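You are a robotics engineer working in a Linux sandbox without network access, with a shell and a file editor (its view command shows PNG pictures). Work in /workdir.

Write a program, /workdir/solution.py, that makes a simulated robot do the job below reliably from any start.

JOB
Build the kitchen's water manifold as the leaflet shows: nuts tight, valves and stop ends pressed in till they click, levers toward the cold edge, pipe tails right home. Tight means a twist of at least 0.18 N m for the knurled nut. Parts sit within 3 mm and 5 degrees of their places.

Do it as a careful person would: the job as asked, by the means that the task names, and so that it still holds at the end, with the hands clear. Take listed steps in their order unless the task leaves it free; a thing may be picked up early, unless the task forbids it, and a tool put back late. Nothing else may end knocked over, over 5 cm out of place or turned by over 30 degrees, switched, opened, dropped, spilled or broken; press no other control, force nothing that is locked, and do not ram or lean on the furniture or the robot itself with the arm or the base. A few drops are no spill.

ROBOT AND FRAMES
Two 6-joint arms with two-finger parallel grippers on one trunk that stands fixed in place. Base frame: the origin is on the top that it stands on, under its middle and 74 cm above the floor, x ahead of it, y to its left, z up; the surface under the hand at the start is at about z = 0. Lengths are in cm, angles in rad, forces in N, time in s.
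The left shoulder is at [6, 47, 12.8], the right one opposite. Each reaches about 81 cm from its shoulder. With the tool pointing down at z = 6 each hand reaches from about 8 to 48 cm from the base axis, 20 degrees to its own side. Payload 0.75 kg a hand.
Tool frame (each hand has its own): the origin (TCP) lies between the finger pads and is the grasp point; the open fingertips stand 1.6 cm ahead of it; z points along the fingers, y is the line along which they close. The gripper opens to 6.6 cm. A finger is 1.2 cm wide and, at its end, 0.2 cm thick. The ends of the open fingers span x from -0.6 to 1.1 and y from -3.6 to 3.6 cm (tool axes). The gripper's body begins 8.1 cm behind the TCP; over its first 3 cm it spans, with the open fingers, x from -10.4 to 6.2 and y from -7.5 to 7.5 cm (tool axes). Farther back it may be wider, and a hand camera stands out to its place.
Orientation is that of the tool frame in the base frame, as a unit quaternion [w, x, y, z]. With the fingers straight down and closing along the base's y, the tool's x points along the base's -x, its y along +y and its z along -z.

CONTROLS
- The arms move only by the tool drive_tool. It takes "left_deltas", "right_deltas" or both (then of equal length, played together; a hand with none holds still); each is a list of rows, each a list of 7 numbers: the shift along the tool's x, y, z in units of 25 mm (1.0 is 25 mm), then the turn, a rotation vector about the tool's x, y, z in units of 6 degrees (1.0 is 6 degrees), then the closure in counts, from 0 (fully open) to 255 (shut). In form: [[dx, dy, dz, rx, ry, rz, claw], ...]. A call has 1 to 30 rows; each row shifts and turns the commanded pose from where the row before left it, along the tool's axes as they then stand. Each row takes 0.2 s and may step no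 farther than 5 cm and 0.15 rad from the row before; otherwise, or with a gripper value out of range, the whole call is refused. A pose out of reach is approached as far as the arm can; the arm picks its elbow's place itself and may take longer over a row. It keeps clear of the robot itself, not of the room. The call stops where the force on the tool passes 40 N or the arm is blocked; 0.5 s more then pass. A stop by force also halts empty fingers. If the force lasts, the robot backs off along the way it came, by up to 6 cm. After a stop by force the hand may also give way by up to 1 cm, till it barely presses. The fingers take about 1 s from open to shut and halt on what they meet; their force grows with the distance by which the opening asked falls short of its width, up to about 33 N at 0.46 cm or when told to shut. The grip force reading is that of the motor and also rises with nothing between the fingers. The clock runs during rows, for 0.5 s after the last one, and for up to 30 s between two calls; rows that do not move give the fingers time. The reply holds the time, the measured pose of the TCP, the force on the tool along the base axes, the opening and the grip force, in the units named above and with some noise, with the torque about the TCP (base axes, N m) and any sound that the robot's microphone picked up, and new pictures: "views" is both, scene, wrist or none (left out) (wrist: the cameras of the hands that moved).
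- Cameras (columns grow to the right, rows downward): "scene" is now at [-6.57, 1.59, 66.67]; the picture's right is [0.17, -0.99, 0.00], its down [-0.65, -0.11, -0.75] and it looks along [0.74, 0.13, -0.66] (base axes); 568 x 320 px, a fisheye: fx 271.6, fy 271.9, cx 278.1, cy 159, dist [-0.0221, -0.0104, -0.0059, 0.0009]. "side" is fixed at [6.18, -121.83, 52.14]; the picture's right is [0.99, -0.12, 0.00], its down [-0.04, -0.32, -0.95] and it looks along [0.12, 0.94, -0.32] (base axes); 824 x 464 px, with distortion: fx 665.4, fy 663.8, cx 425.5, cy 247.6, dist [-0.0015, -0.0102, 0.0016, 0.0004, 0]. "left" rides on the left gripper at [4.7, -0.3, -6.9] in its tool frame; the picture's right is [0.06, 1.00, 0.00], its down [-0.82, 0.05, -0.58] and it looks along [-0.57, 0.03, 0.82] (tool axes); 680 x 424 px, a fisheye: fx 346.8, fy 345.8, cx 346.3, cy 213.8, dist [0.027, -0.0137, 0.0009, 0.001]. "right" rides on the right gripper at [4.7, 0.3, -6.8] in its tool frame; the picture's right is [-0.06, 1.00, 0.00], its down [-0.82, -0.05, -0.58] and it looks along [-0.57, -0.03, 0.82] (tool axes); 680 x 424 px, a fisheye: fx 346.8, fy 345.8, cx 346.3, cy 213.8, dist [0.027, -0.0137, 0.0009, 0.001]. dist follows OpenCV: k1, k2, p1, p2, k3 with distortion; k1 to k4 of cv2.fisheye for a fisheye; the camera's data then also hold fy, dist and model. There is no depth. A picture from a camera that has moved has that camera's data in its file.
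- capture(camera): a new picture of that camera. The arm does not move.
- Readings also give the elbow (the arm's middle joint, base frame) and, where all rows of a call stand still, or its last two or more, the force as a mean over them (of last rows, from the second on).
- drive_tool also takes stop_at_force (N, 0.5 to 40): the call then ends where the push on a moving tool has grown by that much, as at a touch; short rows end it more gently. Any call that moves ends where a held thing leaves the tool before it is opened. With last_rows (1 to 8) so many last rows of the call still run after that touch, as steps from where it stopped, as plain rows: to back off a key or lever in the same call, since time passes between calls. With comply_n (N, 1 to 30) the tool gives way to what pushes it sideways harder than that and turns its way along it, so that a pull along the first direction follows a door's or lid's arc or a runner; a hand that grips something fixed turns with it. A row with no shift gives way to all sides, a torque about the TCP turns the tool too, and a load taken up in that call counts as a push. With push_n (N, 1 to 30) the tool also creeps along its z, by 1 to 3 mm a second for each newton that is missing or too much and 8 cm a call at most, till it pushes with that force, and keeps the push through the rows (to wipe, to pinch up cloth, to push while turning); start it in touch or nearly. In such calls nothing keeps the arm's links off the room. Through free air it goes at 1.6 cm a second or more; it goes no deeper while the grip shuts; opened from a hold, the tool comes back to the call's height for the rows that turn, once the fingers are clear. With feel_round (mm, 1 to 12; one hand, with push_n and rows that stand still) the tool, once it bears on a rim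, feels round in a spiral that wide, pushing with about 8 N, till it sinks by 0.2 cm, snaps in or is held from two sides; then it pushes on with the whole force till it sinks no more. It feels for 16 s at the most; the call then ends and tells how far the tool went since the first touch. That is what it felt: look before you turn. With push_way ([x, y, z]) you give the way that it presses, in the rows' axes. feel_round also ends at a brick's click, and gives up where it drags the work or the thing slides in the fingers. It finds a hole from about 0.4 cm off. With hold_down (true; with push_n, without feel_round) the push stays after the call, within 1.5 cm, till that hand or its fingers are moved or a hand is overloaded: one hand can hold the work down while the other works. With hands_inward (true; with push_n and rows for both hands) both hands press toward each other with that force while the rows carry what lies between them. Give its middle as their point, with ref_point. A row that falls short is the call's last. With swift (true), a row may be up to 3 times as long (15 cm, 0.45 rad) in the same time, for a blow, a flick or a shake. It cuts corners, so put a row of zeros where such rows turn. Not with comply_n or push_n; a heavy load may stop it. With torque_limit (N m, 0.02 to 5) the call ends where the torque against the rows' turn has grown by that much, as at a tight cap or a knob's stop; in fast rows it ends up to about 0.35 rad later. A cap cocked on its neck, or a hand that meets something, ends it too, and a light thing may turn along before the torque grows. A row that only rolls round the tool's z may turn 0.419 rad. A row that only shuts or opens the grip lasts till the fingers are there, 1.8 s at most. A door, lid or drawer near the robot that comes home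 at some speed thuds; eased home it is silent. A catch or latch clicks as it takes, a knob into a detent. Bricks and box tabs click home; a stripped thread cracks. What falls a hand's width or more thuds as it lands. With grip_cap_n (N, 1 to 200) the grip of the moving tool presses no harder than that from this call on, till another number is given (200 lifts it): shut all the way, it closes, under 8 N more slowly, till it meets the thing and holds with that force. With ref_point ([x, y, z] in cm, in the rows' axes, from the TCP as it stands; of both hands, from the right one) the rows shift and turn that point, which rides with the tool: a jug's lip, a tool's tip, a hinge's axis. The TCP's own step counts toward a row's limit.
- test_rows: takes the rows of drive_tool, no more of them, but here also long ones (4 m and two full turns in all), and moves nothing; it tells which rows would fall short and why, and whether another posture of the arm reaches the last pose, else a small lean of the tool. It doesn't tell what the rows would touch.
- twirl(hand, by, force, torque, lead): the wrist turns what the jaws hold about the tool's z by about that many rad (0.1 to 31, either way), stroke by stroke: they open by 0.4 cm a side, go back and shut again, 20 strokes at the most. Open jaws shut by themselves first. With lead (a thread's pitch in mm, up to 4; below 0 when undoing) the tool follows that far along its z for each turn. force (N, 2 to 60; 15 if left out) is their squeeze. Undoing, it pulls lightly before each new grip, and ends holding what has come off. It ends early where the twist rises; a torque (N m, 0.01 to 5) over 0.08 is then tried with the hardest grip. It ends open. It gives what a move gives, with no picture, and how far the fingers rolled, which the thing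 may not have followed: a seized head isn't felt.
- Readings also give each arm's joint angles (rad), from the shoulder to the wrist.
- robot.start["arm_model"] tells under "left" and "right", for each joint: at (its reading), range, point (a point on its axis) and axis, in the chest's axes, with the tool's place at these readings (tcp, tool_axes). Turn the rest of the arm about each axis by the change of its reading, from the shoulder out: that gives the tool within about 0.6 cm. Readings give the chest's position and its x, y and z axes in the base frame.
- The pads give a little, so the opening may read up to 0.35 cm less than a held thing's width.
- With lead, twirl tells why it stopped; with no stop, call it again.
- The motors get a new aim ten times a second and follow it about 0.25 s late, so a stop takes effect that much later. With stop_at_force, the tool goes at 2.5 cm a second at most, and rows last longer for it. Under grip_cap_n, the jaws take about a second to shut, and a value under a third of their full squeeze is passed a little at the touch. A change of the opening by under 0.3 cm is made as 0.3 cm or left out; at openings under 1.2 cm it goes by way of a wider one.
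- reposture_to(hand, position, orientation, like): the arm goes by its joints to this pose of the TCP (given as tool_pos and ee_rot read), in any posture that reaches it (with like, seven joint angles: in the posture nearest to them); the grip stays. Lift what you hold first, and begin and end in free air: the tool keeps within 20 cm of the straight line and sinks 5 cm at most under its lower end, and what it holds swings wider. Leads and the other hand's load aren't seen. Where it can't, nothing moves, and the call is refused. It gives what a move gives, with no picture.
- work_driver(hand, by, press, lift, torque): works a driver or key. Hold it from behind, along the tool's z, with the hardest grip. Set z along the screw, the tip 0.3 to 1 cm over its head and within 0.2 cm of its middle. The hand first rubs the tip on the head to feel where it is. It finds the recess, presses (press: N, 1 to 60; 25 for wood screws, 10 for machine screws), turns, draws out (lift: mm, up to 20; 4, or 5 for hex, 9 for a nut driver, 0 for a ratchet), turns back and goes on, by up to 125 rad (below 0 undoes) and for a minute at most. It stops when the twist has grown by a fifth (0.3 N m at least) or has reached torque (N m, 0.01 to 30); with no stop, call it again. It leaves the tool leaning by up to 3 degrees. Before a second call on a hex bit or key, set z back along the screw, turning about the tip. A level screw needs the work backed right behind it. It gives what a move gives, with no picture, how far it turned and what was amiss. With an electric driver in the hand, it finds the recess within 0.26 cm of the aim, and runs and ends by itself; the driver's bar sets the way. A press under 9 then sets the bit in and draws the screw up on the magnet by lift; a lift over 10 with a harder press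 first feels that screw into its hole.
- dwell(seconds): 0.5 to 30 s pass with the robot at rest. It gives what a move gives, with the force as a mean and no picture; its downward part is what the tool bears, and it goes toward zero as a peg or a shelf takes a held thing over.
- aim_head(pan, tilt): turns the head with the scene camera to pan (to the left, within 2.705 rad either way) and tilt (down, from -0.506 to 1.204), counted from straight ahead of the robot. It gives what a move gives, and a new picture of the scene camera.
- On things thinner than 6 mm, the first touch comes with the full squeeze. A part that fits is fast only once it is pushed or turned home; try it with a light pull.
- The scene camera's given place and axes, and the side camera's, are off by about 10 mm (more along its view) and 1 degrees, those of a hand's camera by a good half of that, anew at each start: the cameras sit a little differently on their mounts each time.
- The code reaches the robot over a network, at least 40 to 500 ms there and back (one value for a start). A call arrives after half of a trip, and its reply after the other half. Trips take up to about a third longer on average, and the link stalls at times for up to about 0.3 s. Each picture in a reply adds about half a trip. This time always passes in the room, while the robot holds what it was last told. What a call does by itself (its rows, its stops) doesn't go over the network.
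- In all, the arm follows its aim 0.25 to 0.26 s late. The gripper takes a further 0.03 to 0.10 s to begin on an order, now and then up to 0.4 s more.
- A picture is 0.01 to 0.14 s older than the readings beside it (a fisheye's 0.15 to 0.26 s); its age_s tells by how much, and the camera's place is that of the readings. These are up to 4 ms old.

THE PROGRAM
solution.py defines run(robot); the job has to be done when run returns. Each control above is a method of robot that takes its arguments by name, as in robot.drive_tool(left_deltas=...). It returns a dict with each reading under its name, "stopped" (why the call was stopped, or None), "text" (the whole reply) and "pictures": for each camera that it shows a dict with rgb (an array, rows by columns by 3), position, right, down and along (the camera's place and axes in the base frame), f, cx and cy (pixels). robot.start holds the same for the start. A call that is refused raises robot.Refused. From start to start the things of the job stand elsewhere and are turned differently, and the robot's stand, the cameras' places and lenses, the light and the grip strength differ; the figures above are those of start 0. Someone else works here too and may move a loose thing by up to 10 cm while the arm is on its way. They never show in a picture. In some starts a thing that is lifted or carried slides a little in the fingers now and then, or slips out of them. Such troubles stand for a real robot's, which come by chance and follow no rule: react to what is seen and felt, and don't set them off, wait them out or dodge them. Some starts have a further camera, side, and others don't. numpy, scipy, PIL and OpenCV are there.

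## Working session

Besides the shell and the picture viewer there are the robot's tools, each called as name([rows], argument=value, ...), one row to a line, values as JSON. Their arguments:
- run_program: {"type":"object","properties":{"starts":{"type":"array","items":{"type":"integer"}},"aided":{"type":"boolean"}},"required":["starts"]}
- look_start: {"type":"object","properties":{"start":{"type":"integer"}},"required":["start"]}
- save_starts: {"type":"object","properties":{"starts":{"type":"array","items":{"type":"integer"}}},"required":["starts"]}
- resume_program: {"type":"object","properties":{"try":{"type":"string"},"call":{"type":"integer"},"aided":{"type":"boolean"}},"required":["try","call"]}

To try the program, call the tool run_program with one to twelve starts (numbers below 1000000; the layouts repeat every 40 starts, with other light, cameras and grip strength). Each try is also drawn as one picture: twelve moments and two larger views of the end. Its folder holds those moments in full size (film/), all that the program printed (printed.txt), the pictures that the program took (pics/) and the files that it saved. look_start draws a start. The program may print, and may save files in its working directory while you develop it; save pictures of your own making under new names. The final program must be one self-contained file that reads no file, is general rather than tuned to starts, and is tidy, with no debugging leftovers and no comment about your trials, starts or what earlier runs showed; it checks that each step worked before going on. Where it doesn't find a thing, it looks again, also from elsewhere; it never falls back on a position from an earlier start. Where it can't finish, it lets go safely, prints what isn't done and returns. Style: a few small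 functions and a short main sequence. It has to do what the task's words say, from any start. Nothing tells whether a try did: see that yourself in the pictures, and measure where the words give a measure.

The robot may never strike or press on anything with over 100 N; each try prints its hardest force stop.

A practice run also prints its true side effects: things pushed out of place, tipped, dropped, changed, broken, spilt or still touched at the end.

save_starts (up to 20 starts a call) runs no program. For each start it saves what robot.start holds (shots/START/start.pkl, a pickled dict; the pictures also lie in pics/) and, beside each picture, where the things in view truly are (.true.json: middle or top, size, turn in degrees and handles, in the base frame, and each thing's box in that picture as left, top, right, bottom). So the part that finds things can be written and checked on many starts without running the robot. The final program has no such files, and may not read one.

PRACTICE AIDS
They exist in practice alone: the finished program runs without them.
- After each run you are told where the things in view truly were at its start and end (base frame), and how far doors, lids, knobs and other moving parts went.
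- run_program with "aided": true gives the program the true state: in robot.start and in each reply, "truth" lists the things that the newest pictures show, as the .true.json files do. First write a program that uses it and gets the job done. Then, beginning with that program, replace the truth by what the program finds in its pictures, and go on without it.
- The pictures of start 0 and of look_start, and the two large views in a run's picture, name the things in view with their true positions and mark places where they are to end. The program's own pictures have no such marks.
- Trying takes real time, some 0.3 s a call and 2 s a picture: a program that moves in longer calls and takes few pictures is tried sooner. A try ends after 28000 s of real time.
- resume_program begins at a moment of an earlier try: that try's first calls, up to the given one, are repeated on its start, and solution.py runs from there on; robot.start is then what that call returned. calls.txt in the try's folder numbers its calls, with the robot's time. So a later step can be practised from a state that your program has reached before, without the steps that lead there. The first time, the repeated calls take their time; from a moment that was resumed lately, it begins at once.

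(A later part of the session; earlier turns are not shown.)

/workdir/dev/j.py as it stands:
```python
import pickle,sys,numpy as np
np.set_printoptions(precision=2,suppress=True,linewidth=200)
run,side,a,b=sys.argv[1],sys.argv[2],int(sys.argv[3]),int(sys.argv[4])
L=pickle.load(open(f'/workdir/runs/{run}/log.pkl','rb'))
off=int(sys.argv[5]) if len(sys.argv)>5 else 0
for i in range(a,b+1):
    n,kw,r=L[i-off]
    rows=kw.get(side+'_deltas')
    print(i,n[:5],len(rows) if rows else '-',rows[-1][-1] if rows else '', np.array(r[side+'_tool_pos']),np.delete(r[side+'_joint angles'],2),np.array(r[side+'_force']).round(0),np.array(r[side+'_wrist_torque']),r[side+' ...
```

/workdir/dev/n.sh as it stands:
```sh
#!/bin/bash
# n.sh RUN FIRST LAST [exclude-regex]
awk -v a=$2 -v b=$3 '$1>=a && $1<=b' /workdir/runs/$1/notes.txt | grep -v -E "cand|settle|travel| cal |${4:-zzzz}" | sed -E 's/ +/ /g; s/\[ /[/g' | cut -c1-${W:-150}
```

run_program(starts=[6,0,29,17,8])

```text
start 6: the program ran to its end; ended at 3359 s after 1303 calls; force stops 2, the hardest at 40 N; side effects: none; picture: runs/026_start6/film.png
truly, at the start (base frame, cm): manifold wall plate middle [28.6, 7.0, 2.7], turned 7.0 degrees; hot manifold middle [32.5, 35.1, 3.4], turned -90.0 degrees; cold manifold middle [25.7, 35.1, 3.4], turned -90.0 degrees; pipe tail middle [31.5, -32.9, 4.3], turned 180.0 degrees; pipe tail middle [31.5, -38.3, 4.3], turned 180.0 degrees; pipe tail middle [37.9, -16.7, 4.3], turned 180.0 degrees; pipe tail middle [37.9, -22.1, 4.3], turned 180.0 degrees; pipe tail middle [37.9, -27.5, 4.3], turned 180.0 degrees; pipe tail middle [37.9, -32.9, 4.3], turned 180.0 degrees; bridge clamp middle [39.5, 41.1, 1.5], turned -90.0 degrees; bridge clamp middle [47.2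, 49.4, 0.7], turned 113.0 degrees; red stem valve middle [24.5, -16.7, 4.2], turned -90.0 degrees; red stem valve middle [24.5, -22.1, 4.2], turned -90.0 degrees; red stem valve middle [24.5, -27.5, 4.2], turned -90.0 degrees; stop end middle [25.1, -32.9, 2.7], turned 180.0 degrees; blue stem valve middle [21.9, -45.4, 1.1], turned -94.0 degrees
truly, at the end (base frame, cm): manifold wall plate middle [28.6, 7.0, 2.7], turned 7.0 degrees; hot manifold middle [26.5, 10.7, 3.5], turned 7.0 degrees; cold manifold middle [27.5, 2.8, 3.5], turned 7.0 degrees; pipe tail middle [31.5, -32.9, 4.3], turned 180.0 degrees; pipe tail middle [31.5, -38.3, 4.3], turned 180.0 degrees; pipe tail middle [37.9, -16.7, 4.3], turned 180.0 degrees; pipe tail middle [37.9, -22.1, 4.3], turned 180.0 degrees; pipe tail middle [37.9, -27.5, 4.3], turned 180.0 degrees; pipe tail middle [37.9, -32.9, 4.3], turned 180.0 degrees; bridge clamp middle [18.0, 5.5, 3.8], turned -82.0 degrees; bridge clamp middle [39.4, 8.3, 3.8], turned 98.0 degrees; red stem valve middle [30.6, 10.7, 7.3], turned 10.0 degrees; red stem valve middle [25.8, 10.1, 7.3], turned 8.0 degrees; red stem valve middle [22.1, 5.3, 3.8], turned -3.0 degrees; stop end middle [25.1, -32.9, 2.7], turned 180.0 degrees; blue stem valve middle [22.0, 1.6, 7.3], turned 8.0 degrees
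Trying again: the nut is not home
Trying again: the red valve is not home
Trying again: the red valve has slid in the fingers
Trying again: the rack is not where it was
Trying again: the red valve is not home
Trying again: the red valve is not in its seat
Trying again: the blue valve is not home
Trying again: no red valve is to be had
Trying again: no red valve is to be had
Trying again: no red valve is to be had
Trying again: no red valve is to be had
Trying again: no red valve is to be had
Trying again: no red valve is to be had
Trying again: no red valve is to be had
Trying again: no red valve is to be had
Trying again: no red valve is to be had
Not fitted: red valve, stop end, stop end, pipe, pipe, pipe, pipe, pipe, pipe
calls 1303 cpu 511

start 0: the program ran to its end; ended at 1814 s after 713 calls; force stops 0; side effects: none; picture: runs/026_start0/film.png
truly, at the start (base frame, cm): manifold wall plate middle [31.2, 7.5, 2.7], turned -86.0 degrees; hot manifold middle [27.5, 40.2, 3.4], turned -90.0 degrees; cold manifold middle [20.2, 38.4, 3.4], turned 79.0 degrees; pipe tail middle [26.5, -27.9, 4.3], turned -180.0 degrees; pipe tail middle [26.5, -33.3, 4.3], turned -180.0 degrees; pipe tail middle [32.9, -11.7, 4.3], turned -180.0 degrees; pipe tail middle [32.9, -17.1, 4.3], turned -180.0 degrees; pipe tail middle [32.9, -22.5, 4.3], turned -180.0 degrees; pipe tail middle [32.9, -27.9, 4.3], turned -180.0 degrees; bridge clamp middle [39.1, 46.0, 1.1], turned -179.0 degrees; bridge clamp middle [39.5, 54.9, 1.1], turned -96.0 degrees; red stem valve middle [19.5, -11.7, 4.2], turned -90.0 degrees; red stem valve middle [19.5, -17.1, 4.2], turned -90.0 degrees; red stem valve middle [19.5, -22.5, 4.2], turned -90.0 degrees; stop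 end middle [20.1, -27.9, 2.7], turned -180.0 degrees; blue stem valve middle [19.9, -38.4, 1.1], turned 49.0 degrees
truly, at the end (base frame, cm): manifold wall plate middle [31.2, 7.5, 2.7], turned -86.0 degrees; hot manifold middle [35.1, 9.6, 3.8], turned -86.0 degrees; cold manifold middle [27.1, 9.2, 3.8], turned -86.0 degrees; pipe tail middle [26.5, -27.9, 4.3], turned -180.0 degrees; pipe tail middle [26.5, -33.3, 4.3], turned -180.0 degrees; pipe tail middle [32.9, -11.7, 4.3], turned -180.0 degrees; pipe tail middle [32.9, -17.1, 4.3], turned -180.0 degrees; pipe tail middle [32.9, -22.5, 4.3], turned -180.0 degrees; pipe tail middle [32.9, -27.9, 4.3], turned -180.0 degrees; bridge clamp middle [31.8, -3.2, 3.8], turned -177.0 degrees; bridge clamp middle [30.6, 18.3, 4.2], turned -179.0 degrees; red stem valve middle [19.5, -11.7, 4.2], turned -90.0 degrees; red stem valve middle [19.5, -17.1, 4.2], turned -90.0 degrees; red stem valve middle [19.5, -22.5, 4.2], turned -90.0 degrees; stop end middle [32.7, 4.4, 2.0], turned -13.0 degrees; blue stem valve middle [19.9, -38.4, 1.1], turned 49.0 degrees
Trying again: the nut slipped out of the fingers
Trying again: no nut is to be had
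Trying again: no nut is to be had
Trying again: no nut is to be had
Trying again: no nut is to be had
Trying again: the nut is not where it was
Trying again: the nut slipped out of the fingers
Trying again: no nut is to be had
Trying again: no nut is to be had
Not fitted: nut, red valve, red valve, red valve, blue valve, blue valve, blue valve, stop end, stop end, pipe, pipe, pipe, pipe, pipe, pipe
calls 712 cpu 384

start 29: the program ran to its end; ended at 3598 s after 1710 calls; force stops 5, the hardest at 40 N; side effects: none; picture: runs/026_start29/film.png
truly, at the start (base frame, cm): manifold wall plate middle [33.0, -1.8, 2.7], turned -80.0 degrees; hot manifold middle [32.3, 31.8, 3.4], turned -91.0 degrees; cold manifold middle [23.0, 42.4, 3.2], turned -69.0 degrees; pipe tail middle [31.5, -37.9, 4.3], turned -180.0 degrees; pipe tail middle [31.5, -43.3, 4.3], turned -180.0 degrees; pipe tail middle [37.9, -21.7, 4.3], turned -180.0 degrees; pipe tail middle [37.9, -27.1, 4.3], turned -180.0 degrees; pipe tail middle [37.9, -32.5, 4.3], turned -180.0 degrees; pipe tail middle [37.9, -37.9, 4.3], turned -180.0 degrees; bridge clamp middle [38.3, 41.4, 1.1], turned 100.0 degrees; bridge clamp middle [50.1, 41.4, 0.7], turned -82.0 degrees; red stem valve middle [24.5, -21.7, 4.2], turned -90.0 degrees; red stem valve middle [24.5, -27.1, 4.2], turned -90.0 degrees; red stem valve middle [24.5, -32.5, 4.2], turned -90.0 degrees; stop end middle [25.1, -37.9, 2.7], turned -180.0 degrees; blue stem valve middle [27.5, -51.2, 1.1], turned -67.0 degrees
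truly, at the end (base frame, cm): manifold wall plate middle [33.0, -1.8, 2.7], turned -80.0 degrees; hot manifold middle [36.6, 0.6, 3.6], turned -79.0 degrees; cold manifold middle [28.7, -0.8, 3.5], turned -80.0 degrees; pipe tail middle [27.6, 4.6, 11.8], turned -114.0 degrees; pipe tail middle [29.4, -4.8, 11.8], turned -131.0 degrees; pipe tail middle [28.5, -0.1, 11.8], turned -155.0 degrees; pipe tail middle [37.3, -3.4, 11.8], turned 51.0 degrees; pipe tail middle [35.6, 6.0, 11.8], turned -120.0 degrees; pipe tail middle [36.4, 1.1, 11.8], turned -148.0 degrees; bridge clamp middle [30.9, 8.8, 3.8], turned -170.0 degrees; bridge clamp middle [34.9, -12.5, 3.8], turned -169.0 degrees; red stem valve middle [35.0, 5.9, 7.3], turned -80.0 degrees; red stem valve middle [35.9, 1.2, 7.3], turned -85.0 degrees; red stem valve middle [36.8, -3.5, 7.3], turned -80.0 degrees; stop end middle [30.3, -9.5, 5.8], turned -138.0 degrees; blue stem valve middle [28.9, -4.9, 7.3], turned -80.0 degrees
Trying again: the clamp slipped out of the fingers
Trying again: no clamp is to be had
Trying again: no clamp is to be had
Trying again: no clamp is to be had
Trying again: no clamp is to be had
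Trying again: the fingers missed the clamp
Trying again: the red valve is not home
Trying again: the red valve is not home
Trying again: the red valve is not home
Trying again: the red valve has slid in the fingers
Trying again: the blue valve is not home
Trying again: the pipe has slid in the fingers
Trying again: the pipe has slid in the fingers
The manifold is built.
calls 1710 cpu 475

start 17: the program ran to its end; ended at 1576 s after 842 calls; force stops 0; side effects: none; picture: runs/026_start17/film.png
truly, at the start (base frame, cm): manifold wall plate middle [31.0, -5.5, 2.7], turned -84.0 degrees; hot manifold middle [32.5, 25.1, 3.4], turned -90.0 degrees; cold manifold middle [25.7, 25.1, 3.4], turned -90.0 degrees; pipe tail middle [31.5, -42.9, 4.3], turned 180.0 degrees; pipe tail middle [31.5, -48.3, 4.3], turned 180.0 degrees; pipe tail middle [37.9, -26.7, 4.3], turned 180.0 degrees; pipe tail middle [37.9, -32.1, 4.3], turned 180.0 degrees; pipe tail middle [37.9, -37.5, 4.3], turned 180.0 degrees; pipe tail middle [37.9, -42.9, 4.3], turned 180.0 degrees; bridge clamp middle [42.2, 27.7, 1.5], turned -20.0 degrees; bridge clamp middle [48.3, 37.1, 1.1], turned -161.0 degrees; red stem valve middle [24.5, -26.7, 4.2], turned -90.0 degrees; red stem valve middle [24.5, -32.1, 4.2], turned -90.0 degrees; red stem valve middle [24.5, -37.5, 4.2], turned -90.0 degrees; stop end middle [25.1, -42.9, 2.7], turned 180.0 degrees; blue stem valve middle [20.6, -52.1, 1.3], turned -10.0 degrees
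truly, at the end (base frame, cm): manifold wall plate middle [31.0, -5.5, 2.7], turned -84.0 degrees; hot manifold middle [34.8, -3.0, 3.8], turned -83.0 degrees; cold manifold middle [26.9, -3.8, 3.8], turned -84.0 degrees; pipe tail middle [31.5, -42.9, 4.3], turned 180.0 degrees; pipe tail middle [31.5, -48.3, 4.3], turned 180.0 degrees; pipe tail middle [37.9, -26.7, 4.3], turned 180.0 degrees; pipe tail middle [37.9, -32.1, 4.3], turned 180.0 degrees; pipe tail middle [37.9, -37.5, 4.3], turned 180.0 degrees; pipe tail middle [37.9, -42.9, 4.3], turned 180.0 degrees; bridge clamp middle [16.8, 2.8, 1.1], turned 179.0 degrees; bridge clamp middle [16.3, -3.5, 1.1], turned -1.0 degrees; red stem valve middle [24.5, -26.7, 4.2], turned -90.0 degrees; red stem valve middle [24.5, -32.1, 4.2], turned -90.0 degrees; red stem valve middle [24.5, -37.5, 4.2], turned -90.0 degrees; stop end middle [25.1, -42.9, 2.7], turned 180.0 degrees; blue stem valve middle [20.6, -52.1, 1.3], turned -10.0 degrees
Trying again: the clamp does not go in
Trying again: the clamp does not go in
Trying again: the clamp does not go in
Trying again: the clamp has slid in the fingers
Trying again: the clamp does not go in
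Trying again: the clamp does not go in
Trying again: the clamp does not go in
Trying again: the clamp does not go in
Trying again: the clamp has slid in the fingers
Not fitted: clamp, clamp, nut, nut, red valve, red valve, red valve, blue valve, blue valve, blue valve, stop end, stop end, pipe, pipe, pipe, pipe, pipe, pipe
calls 842 cpu 210

start 8: the program ran to its end; ended at 1784 s after 590 calls; force stops 0; side effects: none; picture: runs/026_start8/film.png
truly, at the start (base frame, cm): manifold wall plate middle [27.0, 8.0, 2.7], turned -90.0 degrees; hot manifold middle [27.5, 40.1, 3.4], turned -90.0 degrees; cold manifold middle [20.7, 40.1, 3.4], turned -90.0 degrees; pipe tail middle [26.5, -27.9, 4.3], turned 180.0 degrees; pipe tail middle [26.5, -33.3, 4.3], turned 180.0 degrees; pipe tail middle [32.9, -11.7, 4.3], turned 180.0 degrees; pipe tail middle [32.9, -17.1, 4.3], turned 180.0 degrees; pipe tail middle [32.9, -22.5, 4.3], turned 180.0 degrees; pipe tail middle [32.9, -27.9, 4.3], turned 180.0 degrees; bridge clamp middle [33.2, 44.5, 1.5], turned -75.0 degrees; bridge clamp middle [42.1, 54.9, 0.7], turned 127.0 degrees; red stem valve middle [15.1, -3.0, 1.1], turned -176.0 degrees; red stem valve middle [19.5, -17.1, 4.2], turned -90.0 degrees; red stem valve middle [19.5, -22.5, 4.2], turned -90.0 degrees; stop end middle [20.1, -27.9, 2.7], turned 180.0 degrees; blue stem valve middle [18.8, -38.0, 1.3], turned 90.0 degrees
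truly, at the end (base frame, cm): manifold wall plate middle [27.0, 8.0, 2.7], turned -90.0 degrees; hot manifold middle [31.0, 9.6, 3.6], turned -90.0 degrees; cold manifold middle [23.0, 9.7, 3.6], turned -90.0 degrees; pipe tail middle [26.5, -27.9, 4.3], turned 180.0 degrees; pipe tail middle [26.5, -33.3, 4.3], turned 180.0 degrees; pipe tail middle [32.9, -11.7, 4.3], turned 180.0 degrees; pipe tail middle [32.9, -17.1, 4.3], turned 180.0 degrees; pipe tail middle [32.9, -22.5, 4.3], turned 180.0 degrees; pipe tail middle [32.9, -27.9, 4.3], turned 180.0 degrees; bridge clamp middle [27.0, 18.8, 3.8], turned 0.0 degrees; bridge clamp middle [26.9, -2.7, 3.8], turned -179.0 degrees; red stem valve middle [15.1, -3.0, 1.1], turned -176.0 degrees; red stem valve middle [19.5, -17.1, 4.2], turned -90.0 degrees; red stem valve middle [19.5, -22.5, 4.2], turned -90.0 degrees; stop end middle [20.1, -27.9, 2.7], turned 180.0 degrees; blue stem valve middle [18.8, -38.0, 1.3], turned 90.0 degrees
Trying again: the nut slipped out of the fingers
Trying again: no nut is to be had
Trying again: no nut is to be had
Trying again: no nut is to be had
Trying again: no nut is to be had
Trying again: no nut is to be had
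Trying again: no nut is to be had
Trying again: no nut is to be had
Trying again: no nut is to be had
Not fitted: nut, red valve, red valve, red valve, blue valve, blue valve, blue valve, stop end, stop end, pipe, pipe, pipe, pipe, pipe, pipe
calls 590 cpu 342
```

```bash
cd /workdir; for r in 026_start8 026_start0; do n=$(grep -m1 "MISHAP" runs/$r/notes.txt | cut -d' ' -f1); echo $r $n; W=130 dev/n.sh $r $((n-45)) $n "checkpoint"| tail -22; done
```

```text
026_start8 300
259 twists [0. 0. 0.09 0.25 0.27 0.31 0.32 0.31 0.34 0.33 0.25 0.38 0.4 ] 2.31
264 locate plate 0.81 593 [0.44 -0.08 -0.18 0.04 0. 0.09]
264 RESULT nut -10.8 0 0.69 49 [0. 0.18 -3.22 0.03 0.07 0.39]
264 plan nut 0.04 left lean 0.41 [26.47 -2.61 4.59] False
268 spot nut 0.54 52 [0.14 0.41 -3.12 0.1 -0.03 0.04]
273 gripped 2.45 [-0.13 -0.12 0.21 -0.07 0.1 -0.25] [-0.53 -0.58 -0.02 -0.12 0.51 -0.25]
277 held 0.55 77 [-0.16 2.26 0.07 -0.25 -0.07 0.01]
277 locate plate 0.8 524 [-0.19 -0.18 0.09 -0.02 -0.13 -0.13]
279 held 0.6 78 [-0.19 1.11 0.07 0.04 -0. -0.08]
279 locate plate 0.8 460 [0.03 -0.11 0.03 -0.05 -0.05 -0.1 ]
285 lower 0 [0.02 -0.1 0.23 0.15 -0.12 1.01] [-2.9 8.9 -2.4] 
286 lower 0 [-0. 0.38 0.29 0.08 -0.09 0.97] [2.8 -1. 11.7] 
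287 lower 4 [-0.13 0.35 0.29 0.07 -0.08 0.96] [2.2 -3.8 15.3] 
289 stroke [2.35 -1.17 0.79 0.31 -0.17 -0.84] 0.07 2.35 False
299 back [-0.51 0.21 0.13 0.17 0.25 -0.25]
300 MISHAP the nut slipped out of the fingers
026_start0 365
331 twists [0. 0. 0.08 0.21 0.2 0.28 0.16 0.26 0.19 0.31 0.35 0.25 0.25 0.38 0.23 0.26 0.24 0.3 ] 2.36
336 locate plate 0.63 347 [-0.18 -0.01 -0.28 -0.22 0.03 0.06]
336 RESULT nut -10.8 0 0.79 52 [-0.1 -0.02 -0.26 0.32 -0.08 0.49]
336 plan nut 0.06 left lean 0.37 [31.03 -2.76 4.61] False
339 spot nut 0.79 51 [0.05 0.5 -0.06 -0. 0.1 0.07]
343 gripped 2.32 [-0.26 -0.12 0.13 -0.04 0.02 0.02] [-0.26 -0.12 0.13 -0.03 0.02 0.05]
347 held 0.65 69 [0.1 -0.98 -0.04 0.09 0.03 -0.18]
347 locate plate 0.78 454 [-0.13 0.13 0.37 0.03 0.23 -0.05]
349 held 0.61 69 [0.1 -0.01 -0.01 -0. 0. 0.05]
349 locate plate 0.83 305 [-0.06 0.06 0.04 0.01 -0.02 -0. ]
353 lower 0 [0.06 -0.35 -0.37 0.02 0.02 0.99] [2.2 -1.3 8. ] 
354 lower 0 [0.28 0.28 -0.3 -0.02 0.04 0.97] [5.2 -8.3 18. ] 
355 lower 4 [0.33 0.64 -0.31 -0.04 0.05 0.96] [0.6 -1.1 14.7] 
357 stroke [-0.94 1.3 -0.65 0.08 -0.47 -0.48] 0.07 2.32 False
364 back [-0. -0.2 0.17 -0.01 0.32 0.07]
365 MISHAP the nut slipped out of the fingers
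```

```bash
cd /workdir; W=130 dev/n.sh 026_start0 255 336 "checkpoint"| grep -E "stroke|back|lower"; grep -E "^(35[5-9]|36[0-5]) " runs/026_start0/notes.txt | grep settle | sed -E 's/ +/ /g'; python3 dev/j.py 026_start0 left 355 366 | cut -c1-150;  python3 dev/j.py 026_start8 left 287 300 | cut -c1-150
```

```text
258 stroke [-0.37 0.54 -0.83 0.13 0.01 -0.08] 0.11 2.39 False
266 back [0.19 -0.16 0.45 -0.11 0.03 -0.03]
269 stroke [0.91 0.18 56.72 -0.03 -0.23 0.02] -0.17 2.32 True
289 back [0.72 0.18 0.35 -0.06 -0.17 -0.03]
292 stroke [0.31 0.66 44.12 0.05 -0.08 0. ] -0.16 2.32 True
312 back [0.68 0.75 0.46 0.1 -0.13 -0.01]
315 stroke [0.32 0.83 41.01 0.09 -0.03 -0.01] -0.18 2.36 True
360 settle [ 0.25 0.16 -0.14] [ 0.38 0.02 -0.27 -0.09 0.3 0.72] [-0.06 0.6 0.55 0.08 -0.22 -0.38]
361 settle [ 0.04 0.06 -0.06] [-0.02 -0.1 -0.04 0.2 -0.04 -0.2 ] [ 0.33 0.6 0.28 -0.01 0.08 0.34]
355 drive 1 255 [31.36 -3.71  7.49] [1.09 0.77 0.9  0.04 1.39 2.79] [ 1. -1. 15.] [ 0.06 -0.05 -0.01] 2.32 
356 drive 30 255 [31.67 -3.75  7.46] [ 1.09  0.77  0.89  0.03  1.39 -1.02] [ 10. -14.  18.] [0.21 0.02 0.04] 2.32 
357 drive 14 255 [31.7  -3.66  7.47] [ 1.09  0.77  0.89  0.03  1.39 -2.8 ] [ 5. -7. 16.] [0.15 0.1  0.06] 2.32 
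358 drive 2 255 [31.72 -3.66  7.5 ] [ 1.09  0.77  0.89  0.03  1.39 -2.81] [  4. -10.   7.] [0.33 0.09 0.01] 2.32 
359 drive 2 124 [31.74 -3.68  7.43] [ 1.09  0.77  0.89  0.03  1.39 -2.81] [ 4. -8.  2.] [0.19 0.15 0.01] 3.42 
360 drive 1 124 [31.56 -3.79  6.81] [ 1.09  0.81  0.84  0.03  1.43 -2.82] [-7. 17. -2.] [-0.21 -0.05  0.05] 3.42 
361 drive 10 124 [31.34 -3.89  6.89] [ 1.1   0.81  0.84  0.02  1.44 -2.81] [  8. -11.   0.] [0.23 0.14 0.05] 3.46 
362 drive 2 124 [31.33 -3.86  7.05] [ 1.1   0.81  0.84  0.02  1.44 -2.8 ] [-4. 10. -2.] [-0.01  0.09  0.  ] 3.46 
363 drive 30 124 [31.05 -3.95  7.  ] [1.1  0.81 0.84 0.02 1.44 1.02] [-1.  1.  0.] [0.12 0.04 0.  ] 3.42 
364 drive 14 124 [31.04 -3.96  6.88] [1.1  0.81 0.84 0.02 1.44 2.8 ] [-4.  7. -2.] [-0.16 -0.06  0.03] 3.42 
365 drive 2 255 [31.36 -3.84  6.9 ] [1.1  0.81 0.84 0.02 1.44 2.81] [-0.  4.  0.] [-0.21 -0.09  0.03] 0.53 
366 drive 2 255 [31.36 -3.84  6.9 ] [1.1  0.81 0.84 0.02 1.44 2.81] [ 4. -5.  0.] [0.1  0.01 0.01] 0.53 
287 drive 1 255 [26.24 -3.56  7.67] [ 1.19  0.72  0.97 -0.01  1.43  2.82] [ 2. -4. 15.] [0.26 0.15 0.  ] 2.36 
288 drive 30 255 [26.61 -3.7   7.68] [ 1.19  0.72  0.97 -0.01  1.41 -1.01] [  9. -16.  16.] [0.15 0.15 0.04] 2.35 
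289 drive 14 255 [26.57 -3.75  7.68] [ 1.19  0.72  0.97 -0.01  1.41 -2.8 ] [ 1. -3. 10.] [-0.22 -0.17  0.07] 2.35 
290 drive 2 255 [26.65 -3.63  7.78] [ 1.19  0.72  0.97 -0.01  1.42 -2.81] [-5. 10. -2.] [-0.18 -0.16  0.01] 2.35 
291 drive 2 124 [26.7  -3.74  7.65] [ 1.19  0.72  0.97 -0.01  1.41 -2.81] [  4. -11.   2.] [0.18 0.13 0.03] 3.35 
292 drive 2 124 [26.42 -3.44  6.45] [ 1.18  0.7   1.06  0.02  1.33 -2.82] [  8. -17.   0.] [ 0.18 -0.01 -0.01] 3.33 
293 drive 10 124 [26.17 -3.53  7.03] [ 1.18  0.68  1.06  0.02  1.33 -2.8 ] [ 0. -1. -5.] [-0.11 -0.12  0.03] 3.33 
294 drive 10 124 [26.18 -3.72  7.03] [ 1.19  0.69  1.06  0.02  1.33 -2.81] [-2.  4. -4.] [-0.18 -0.17 -0.01] 3.33 
295 drive 10 124 [26.34 -3.51  6.93] [ 1.18  0.69  1.06  0.02  1.33 -2.81] [ 1. -4. -2.] [ 0.11 -0.02  0.01] 3.33 
296 drive 10 124 [26.15 -3.72  7.2 ] [ 1.18  0.69  1.04  0.03  1.34 -2.81] [-2.  3. -4.] [-0.04 -0.11  0.02] 3.33 
297 drive 2 124 [26.15 -3.8   7.25] [ 1.18  0.69  1.04  0.03  1.34 -2.81] [-1.  3. -1.] [-0.16 -0.1   0.02] 3.33 
298 drive 30 124 [26.06 -3.75  7.27] [1.18 0.69 1.04 0.03 1.34 1.01] [-5. 11. -3.] [-0.21 -0.12 -0.01] 3.33 
299 drive 14 124 [26.07 -3.76  7.13] [1.18 0.69 1.05 0.03 1.34 2.79] [ 4. -7.  2.] [0.16 0.09 0.  ] 3.33 
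300 drive 2 255 [26.24 -3.72  7.12] [1.18 0.69 1.05 0.03 1.33 2.8 ] [ 3. -6.  2.] [ 0.21 -0.02 -0.02] 0.53 
```

```bash
cd /workdir; W=125 dev/n.sh 026_start17 60 135 "checkpoint|spot"; grep -h "RESULT.*manifold" runs/026_*/notes.txt | sed -E 's/ +/ /g'; grep -E "stroke" runs/026_start8/notes.txt | sed -E 's/ +/ /g' | head -9
```

```text
60 SURVEY missing {}
60 plan hot manifold 1.46 left lean 16.0 [34.65 -5.07 1.4 ] False
69 gripped 2.58 [0.35 -0.45 0.38 0.15 -0.29 -0.01] [0.16 -0.3 0.26 0.24 -0.29 0.08]
72 held 0.84 200 [0.04 -0.17 -0.15 0. 0.02 -0.16]
72 locate plate 0.98 206 [0.08 -0.05 -0.13 -0.02 0.02 -0.02]
74 held 0.84 200 [-0.17 -0.05 0.12 0. -0.02 0.05]
74 locate plate 0.98 221 [0. -0.04 0.17 -0.63 -0.02 -0. ]
80 lower 0.0 [-0.42 -0.16 -0.02 -0.1 -0.1 1.18] [2.8 -5.4 -1.5] 
81 lower 0.0 [-0.14 -0.35 0.05 -0.11 -0.01 0.8 ] [3.5 -5.7 0.9] 
82 lower 0.0 [-0.09 -0.45 0.12 -0.06 -0. 0.62] [2.1 -2.9 0.6] 
83 lower 0.0 [-0.14 -0.37 -0.05 -0.12 -0.02 0.43] [-2.7 4. -0.6] 
84 lower 0.0 [0. -0.54 -0.04 -0.01 0. 0.33] [0.8 -1.1 0.8] 
85 lower 4.0 [-0. -0.54 -0.05 -0.03 0.01 0.2 ] [-1. 0.3 6.6] 
86 lower 4.0 [-0. -0.54 -0.05 -0.03 0.01 0.2 ] [4.6 -4.9 10.8] 
90 locate plate 0.86 445 [-0.18 0.08 -0. 0.1 0.02 0.02]
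90 RESULT hot manifold 0 4.0 0.9 193 [-0.38 0.86 0.15 -0.03 -0.02 0.18]
90 plan cold manifold 0.74 left lean 8.02 [26.67 -5.36 1.4 ] False
99 gripped 2.58 [0.21 0.08 0.24 0.07 -0.3 0.18] [0.29 0.16 0.24 0.11 -0.33 0.3 ]
102 held 0.88 250 [-0.25 -0.68 0.66 0.06 0. -0.12]
102 locate plate 0.95 211 [0.11 -0.03 -0.05 0.02 -0.02 -0.03]
104 held 0.81 264 [-0.01 -0.01 -0.02 -0. -0. 0. ]
104 locate plate 0.8 175 [0.17 -0.01 0.04 -0.02 -0.01 0.03]
110 lower 0 [0.38 -0.29 0.43 0.01 0.1 1.86] [0.8 -2.8 -4.4] 
111 lower 0 [0.44 -0.37 0.33 -0.01 0.18 1.7 ] [2.4 -4.8 -1.8] 
112 lower 0 [0.51 -0.46 0.42 0.05 0.2 1.66] [3. -6.1 -1.5] 
113 lower 4 [0.28 -0.36 0.3 -0.05 0.13 1.44] [-2.9 4.7 -2.3] 
114 lower 4 [0.29 -0.19 0.29 -0.14 0.12 1.32] [1. -3.3 -0.6] 
115 lower 4 [0.22 0.05 0.28 -0.23 0.12 1.12] [-2.1 4.9 -2.2] 
116 lower 4 [0.22 -0.11 0.27 -0.17 0.12 1. ] [-0.7 1.1 -0.8] 
117 lower 4 [0.28 -0.2 0.42 -0.12 0.13 0.87] [1.4 -3. -1.2] 
118 lower 4 [0.27 -0.2 0.42 -0.12 0.13 0.79] [0.7 -2.5 -0.6] 
121 held 0.87 254 [0.19 -0.87 -0.6 -0.01 -0.01 0.02]
121 locate plate 0.85 196 [0.07 0.02 -0.04 0.01 -0.01 -0.01]
125 lower 0 [0.28 -0.28 -0.37 -0.06 -0.01 1.74] [-0.4 0.8 -5.9] 
126 lower 0 [0.27 -0.44 -0.39 -0.02 -0. 1.58] [2.3 -6. -2.1] 
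127 lower 0 [0.42 -0.61 -0.39 0.03 0. 1.56] [2.9 -4.7 -1.1] 
128 lower 4 [0.26 -0.61 -0.4 0.01 -0.02 1.45] [-0.6 1.2 -1.4] 
131 held 0.85 256 [-0.03 -0.03 -0.06 -0.03 0.02 0. ]
131 locate plate 0.84 200 [0.06 0. -0.01 -0.01 0.01 0.01]
86 RESULT hot manifold 0 4.0 0.91 218 [-0.13 0.86 0.09 -0.07 -0.01 0.16]
116 RESULT cold manifold 0 -4.0 0.86 202 [-0.82 0.75 0. -0.03 -0.05 0.18]
90 RESULT hot manifold 0 4.0 0.9 193 [-0.38 0.86 0.15 -0.03 -0.02 0.18]
149 RESULT cold manifold 0 -4.0 0.85 203 [-0.44 0.95 0.03 -0.08 -0.01 0.16]
88 RESULT hot manifold 0 4.0 0.93 182 [-0.19 -0.03 0.06 -0.1 -0.02 -0.05]
117 RESULT cold manifold 0 -4.0 0.82 218 [-0.59 0. 0.14 0.02 -0.04 -0.03]
92 RESULT hot manifold 0 4.0 0.83 204 [-0.33 -0.48 0.01 0.07 -0.03 -0.09]
123 RESULT cold manifold 0 -4.0 0.76 205 [ 0.29 0.15 0.01 0.1 0.03 -0.09]
88 RESULT hot manifold 0 4.0 0.91 220 [-0.1 0.18 0.11 0. -0. 0.03]
115 RESULT cold manifold 0 -4.0 0.83 202 [ 0.01 -0.14 0.03 0. 0.01 0.02]
191 stroke [-2.73 2.94 -2.64 -0.27 0.13 0.38] 0.04 2.33 False
201 stroke [-0.26 0.5 -0.62 -0.11 0.13 0.45] 0.05 2.35 False
211 stroke [-0.3 0.65 -1.24 -0.04 0.15 0.33] 0.07 2.36 False
221 stroke [-0.24 0.51 -1.35 -0.03 0.15 0.37] 0.1 2.38 False
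232 stroke [ 0.19 -0.29 -0.06 0.04 0.16 0.01] 0.08 2.41 False
240 stroke [ 0.09 -0.52 0.55 0.06 0.15 0.12] -0.02 2.41 False
248 stroke [ 0.3 -0.6 -42.73 0.03 0.15 0.25] -0.26 2.31 True
289 stroke [ 2.35 -1.17 0.79 0.31 -0.17 -0.84] 0.07 2.35 False
```

```bash
cd /workdir; ls; wc -l src/*
```

```text
dev
out
pics
runs
shots
solution.py
src
src_c4
src_c5
src_old
start0
   73 src/a_geom.py
  119 src/b_shapes.py
   83 src/c_parts.py
  190 src/d_sight.py
  188 src/e_arm.py
   88 src/f_calib.py
   80 src/g_kinds.py
  176 src/h_bench.py
  100 src/i_plan.py
  220 src/j_moves.py
  182 src/k_job.py
    2 src/z_main.py
 1501 total
```

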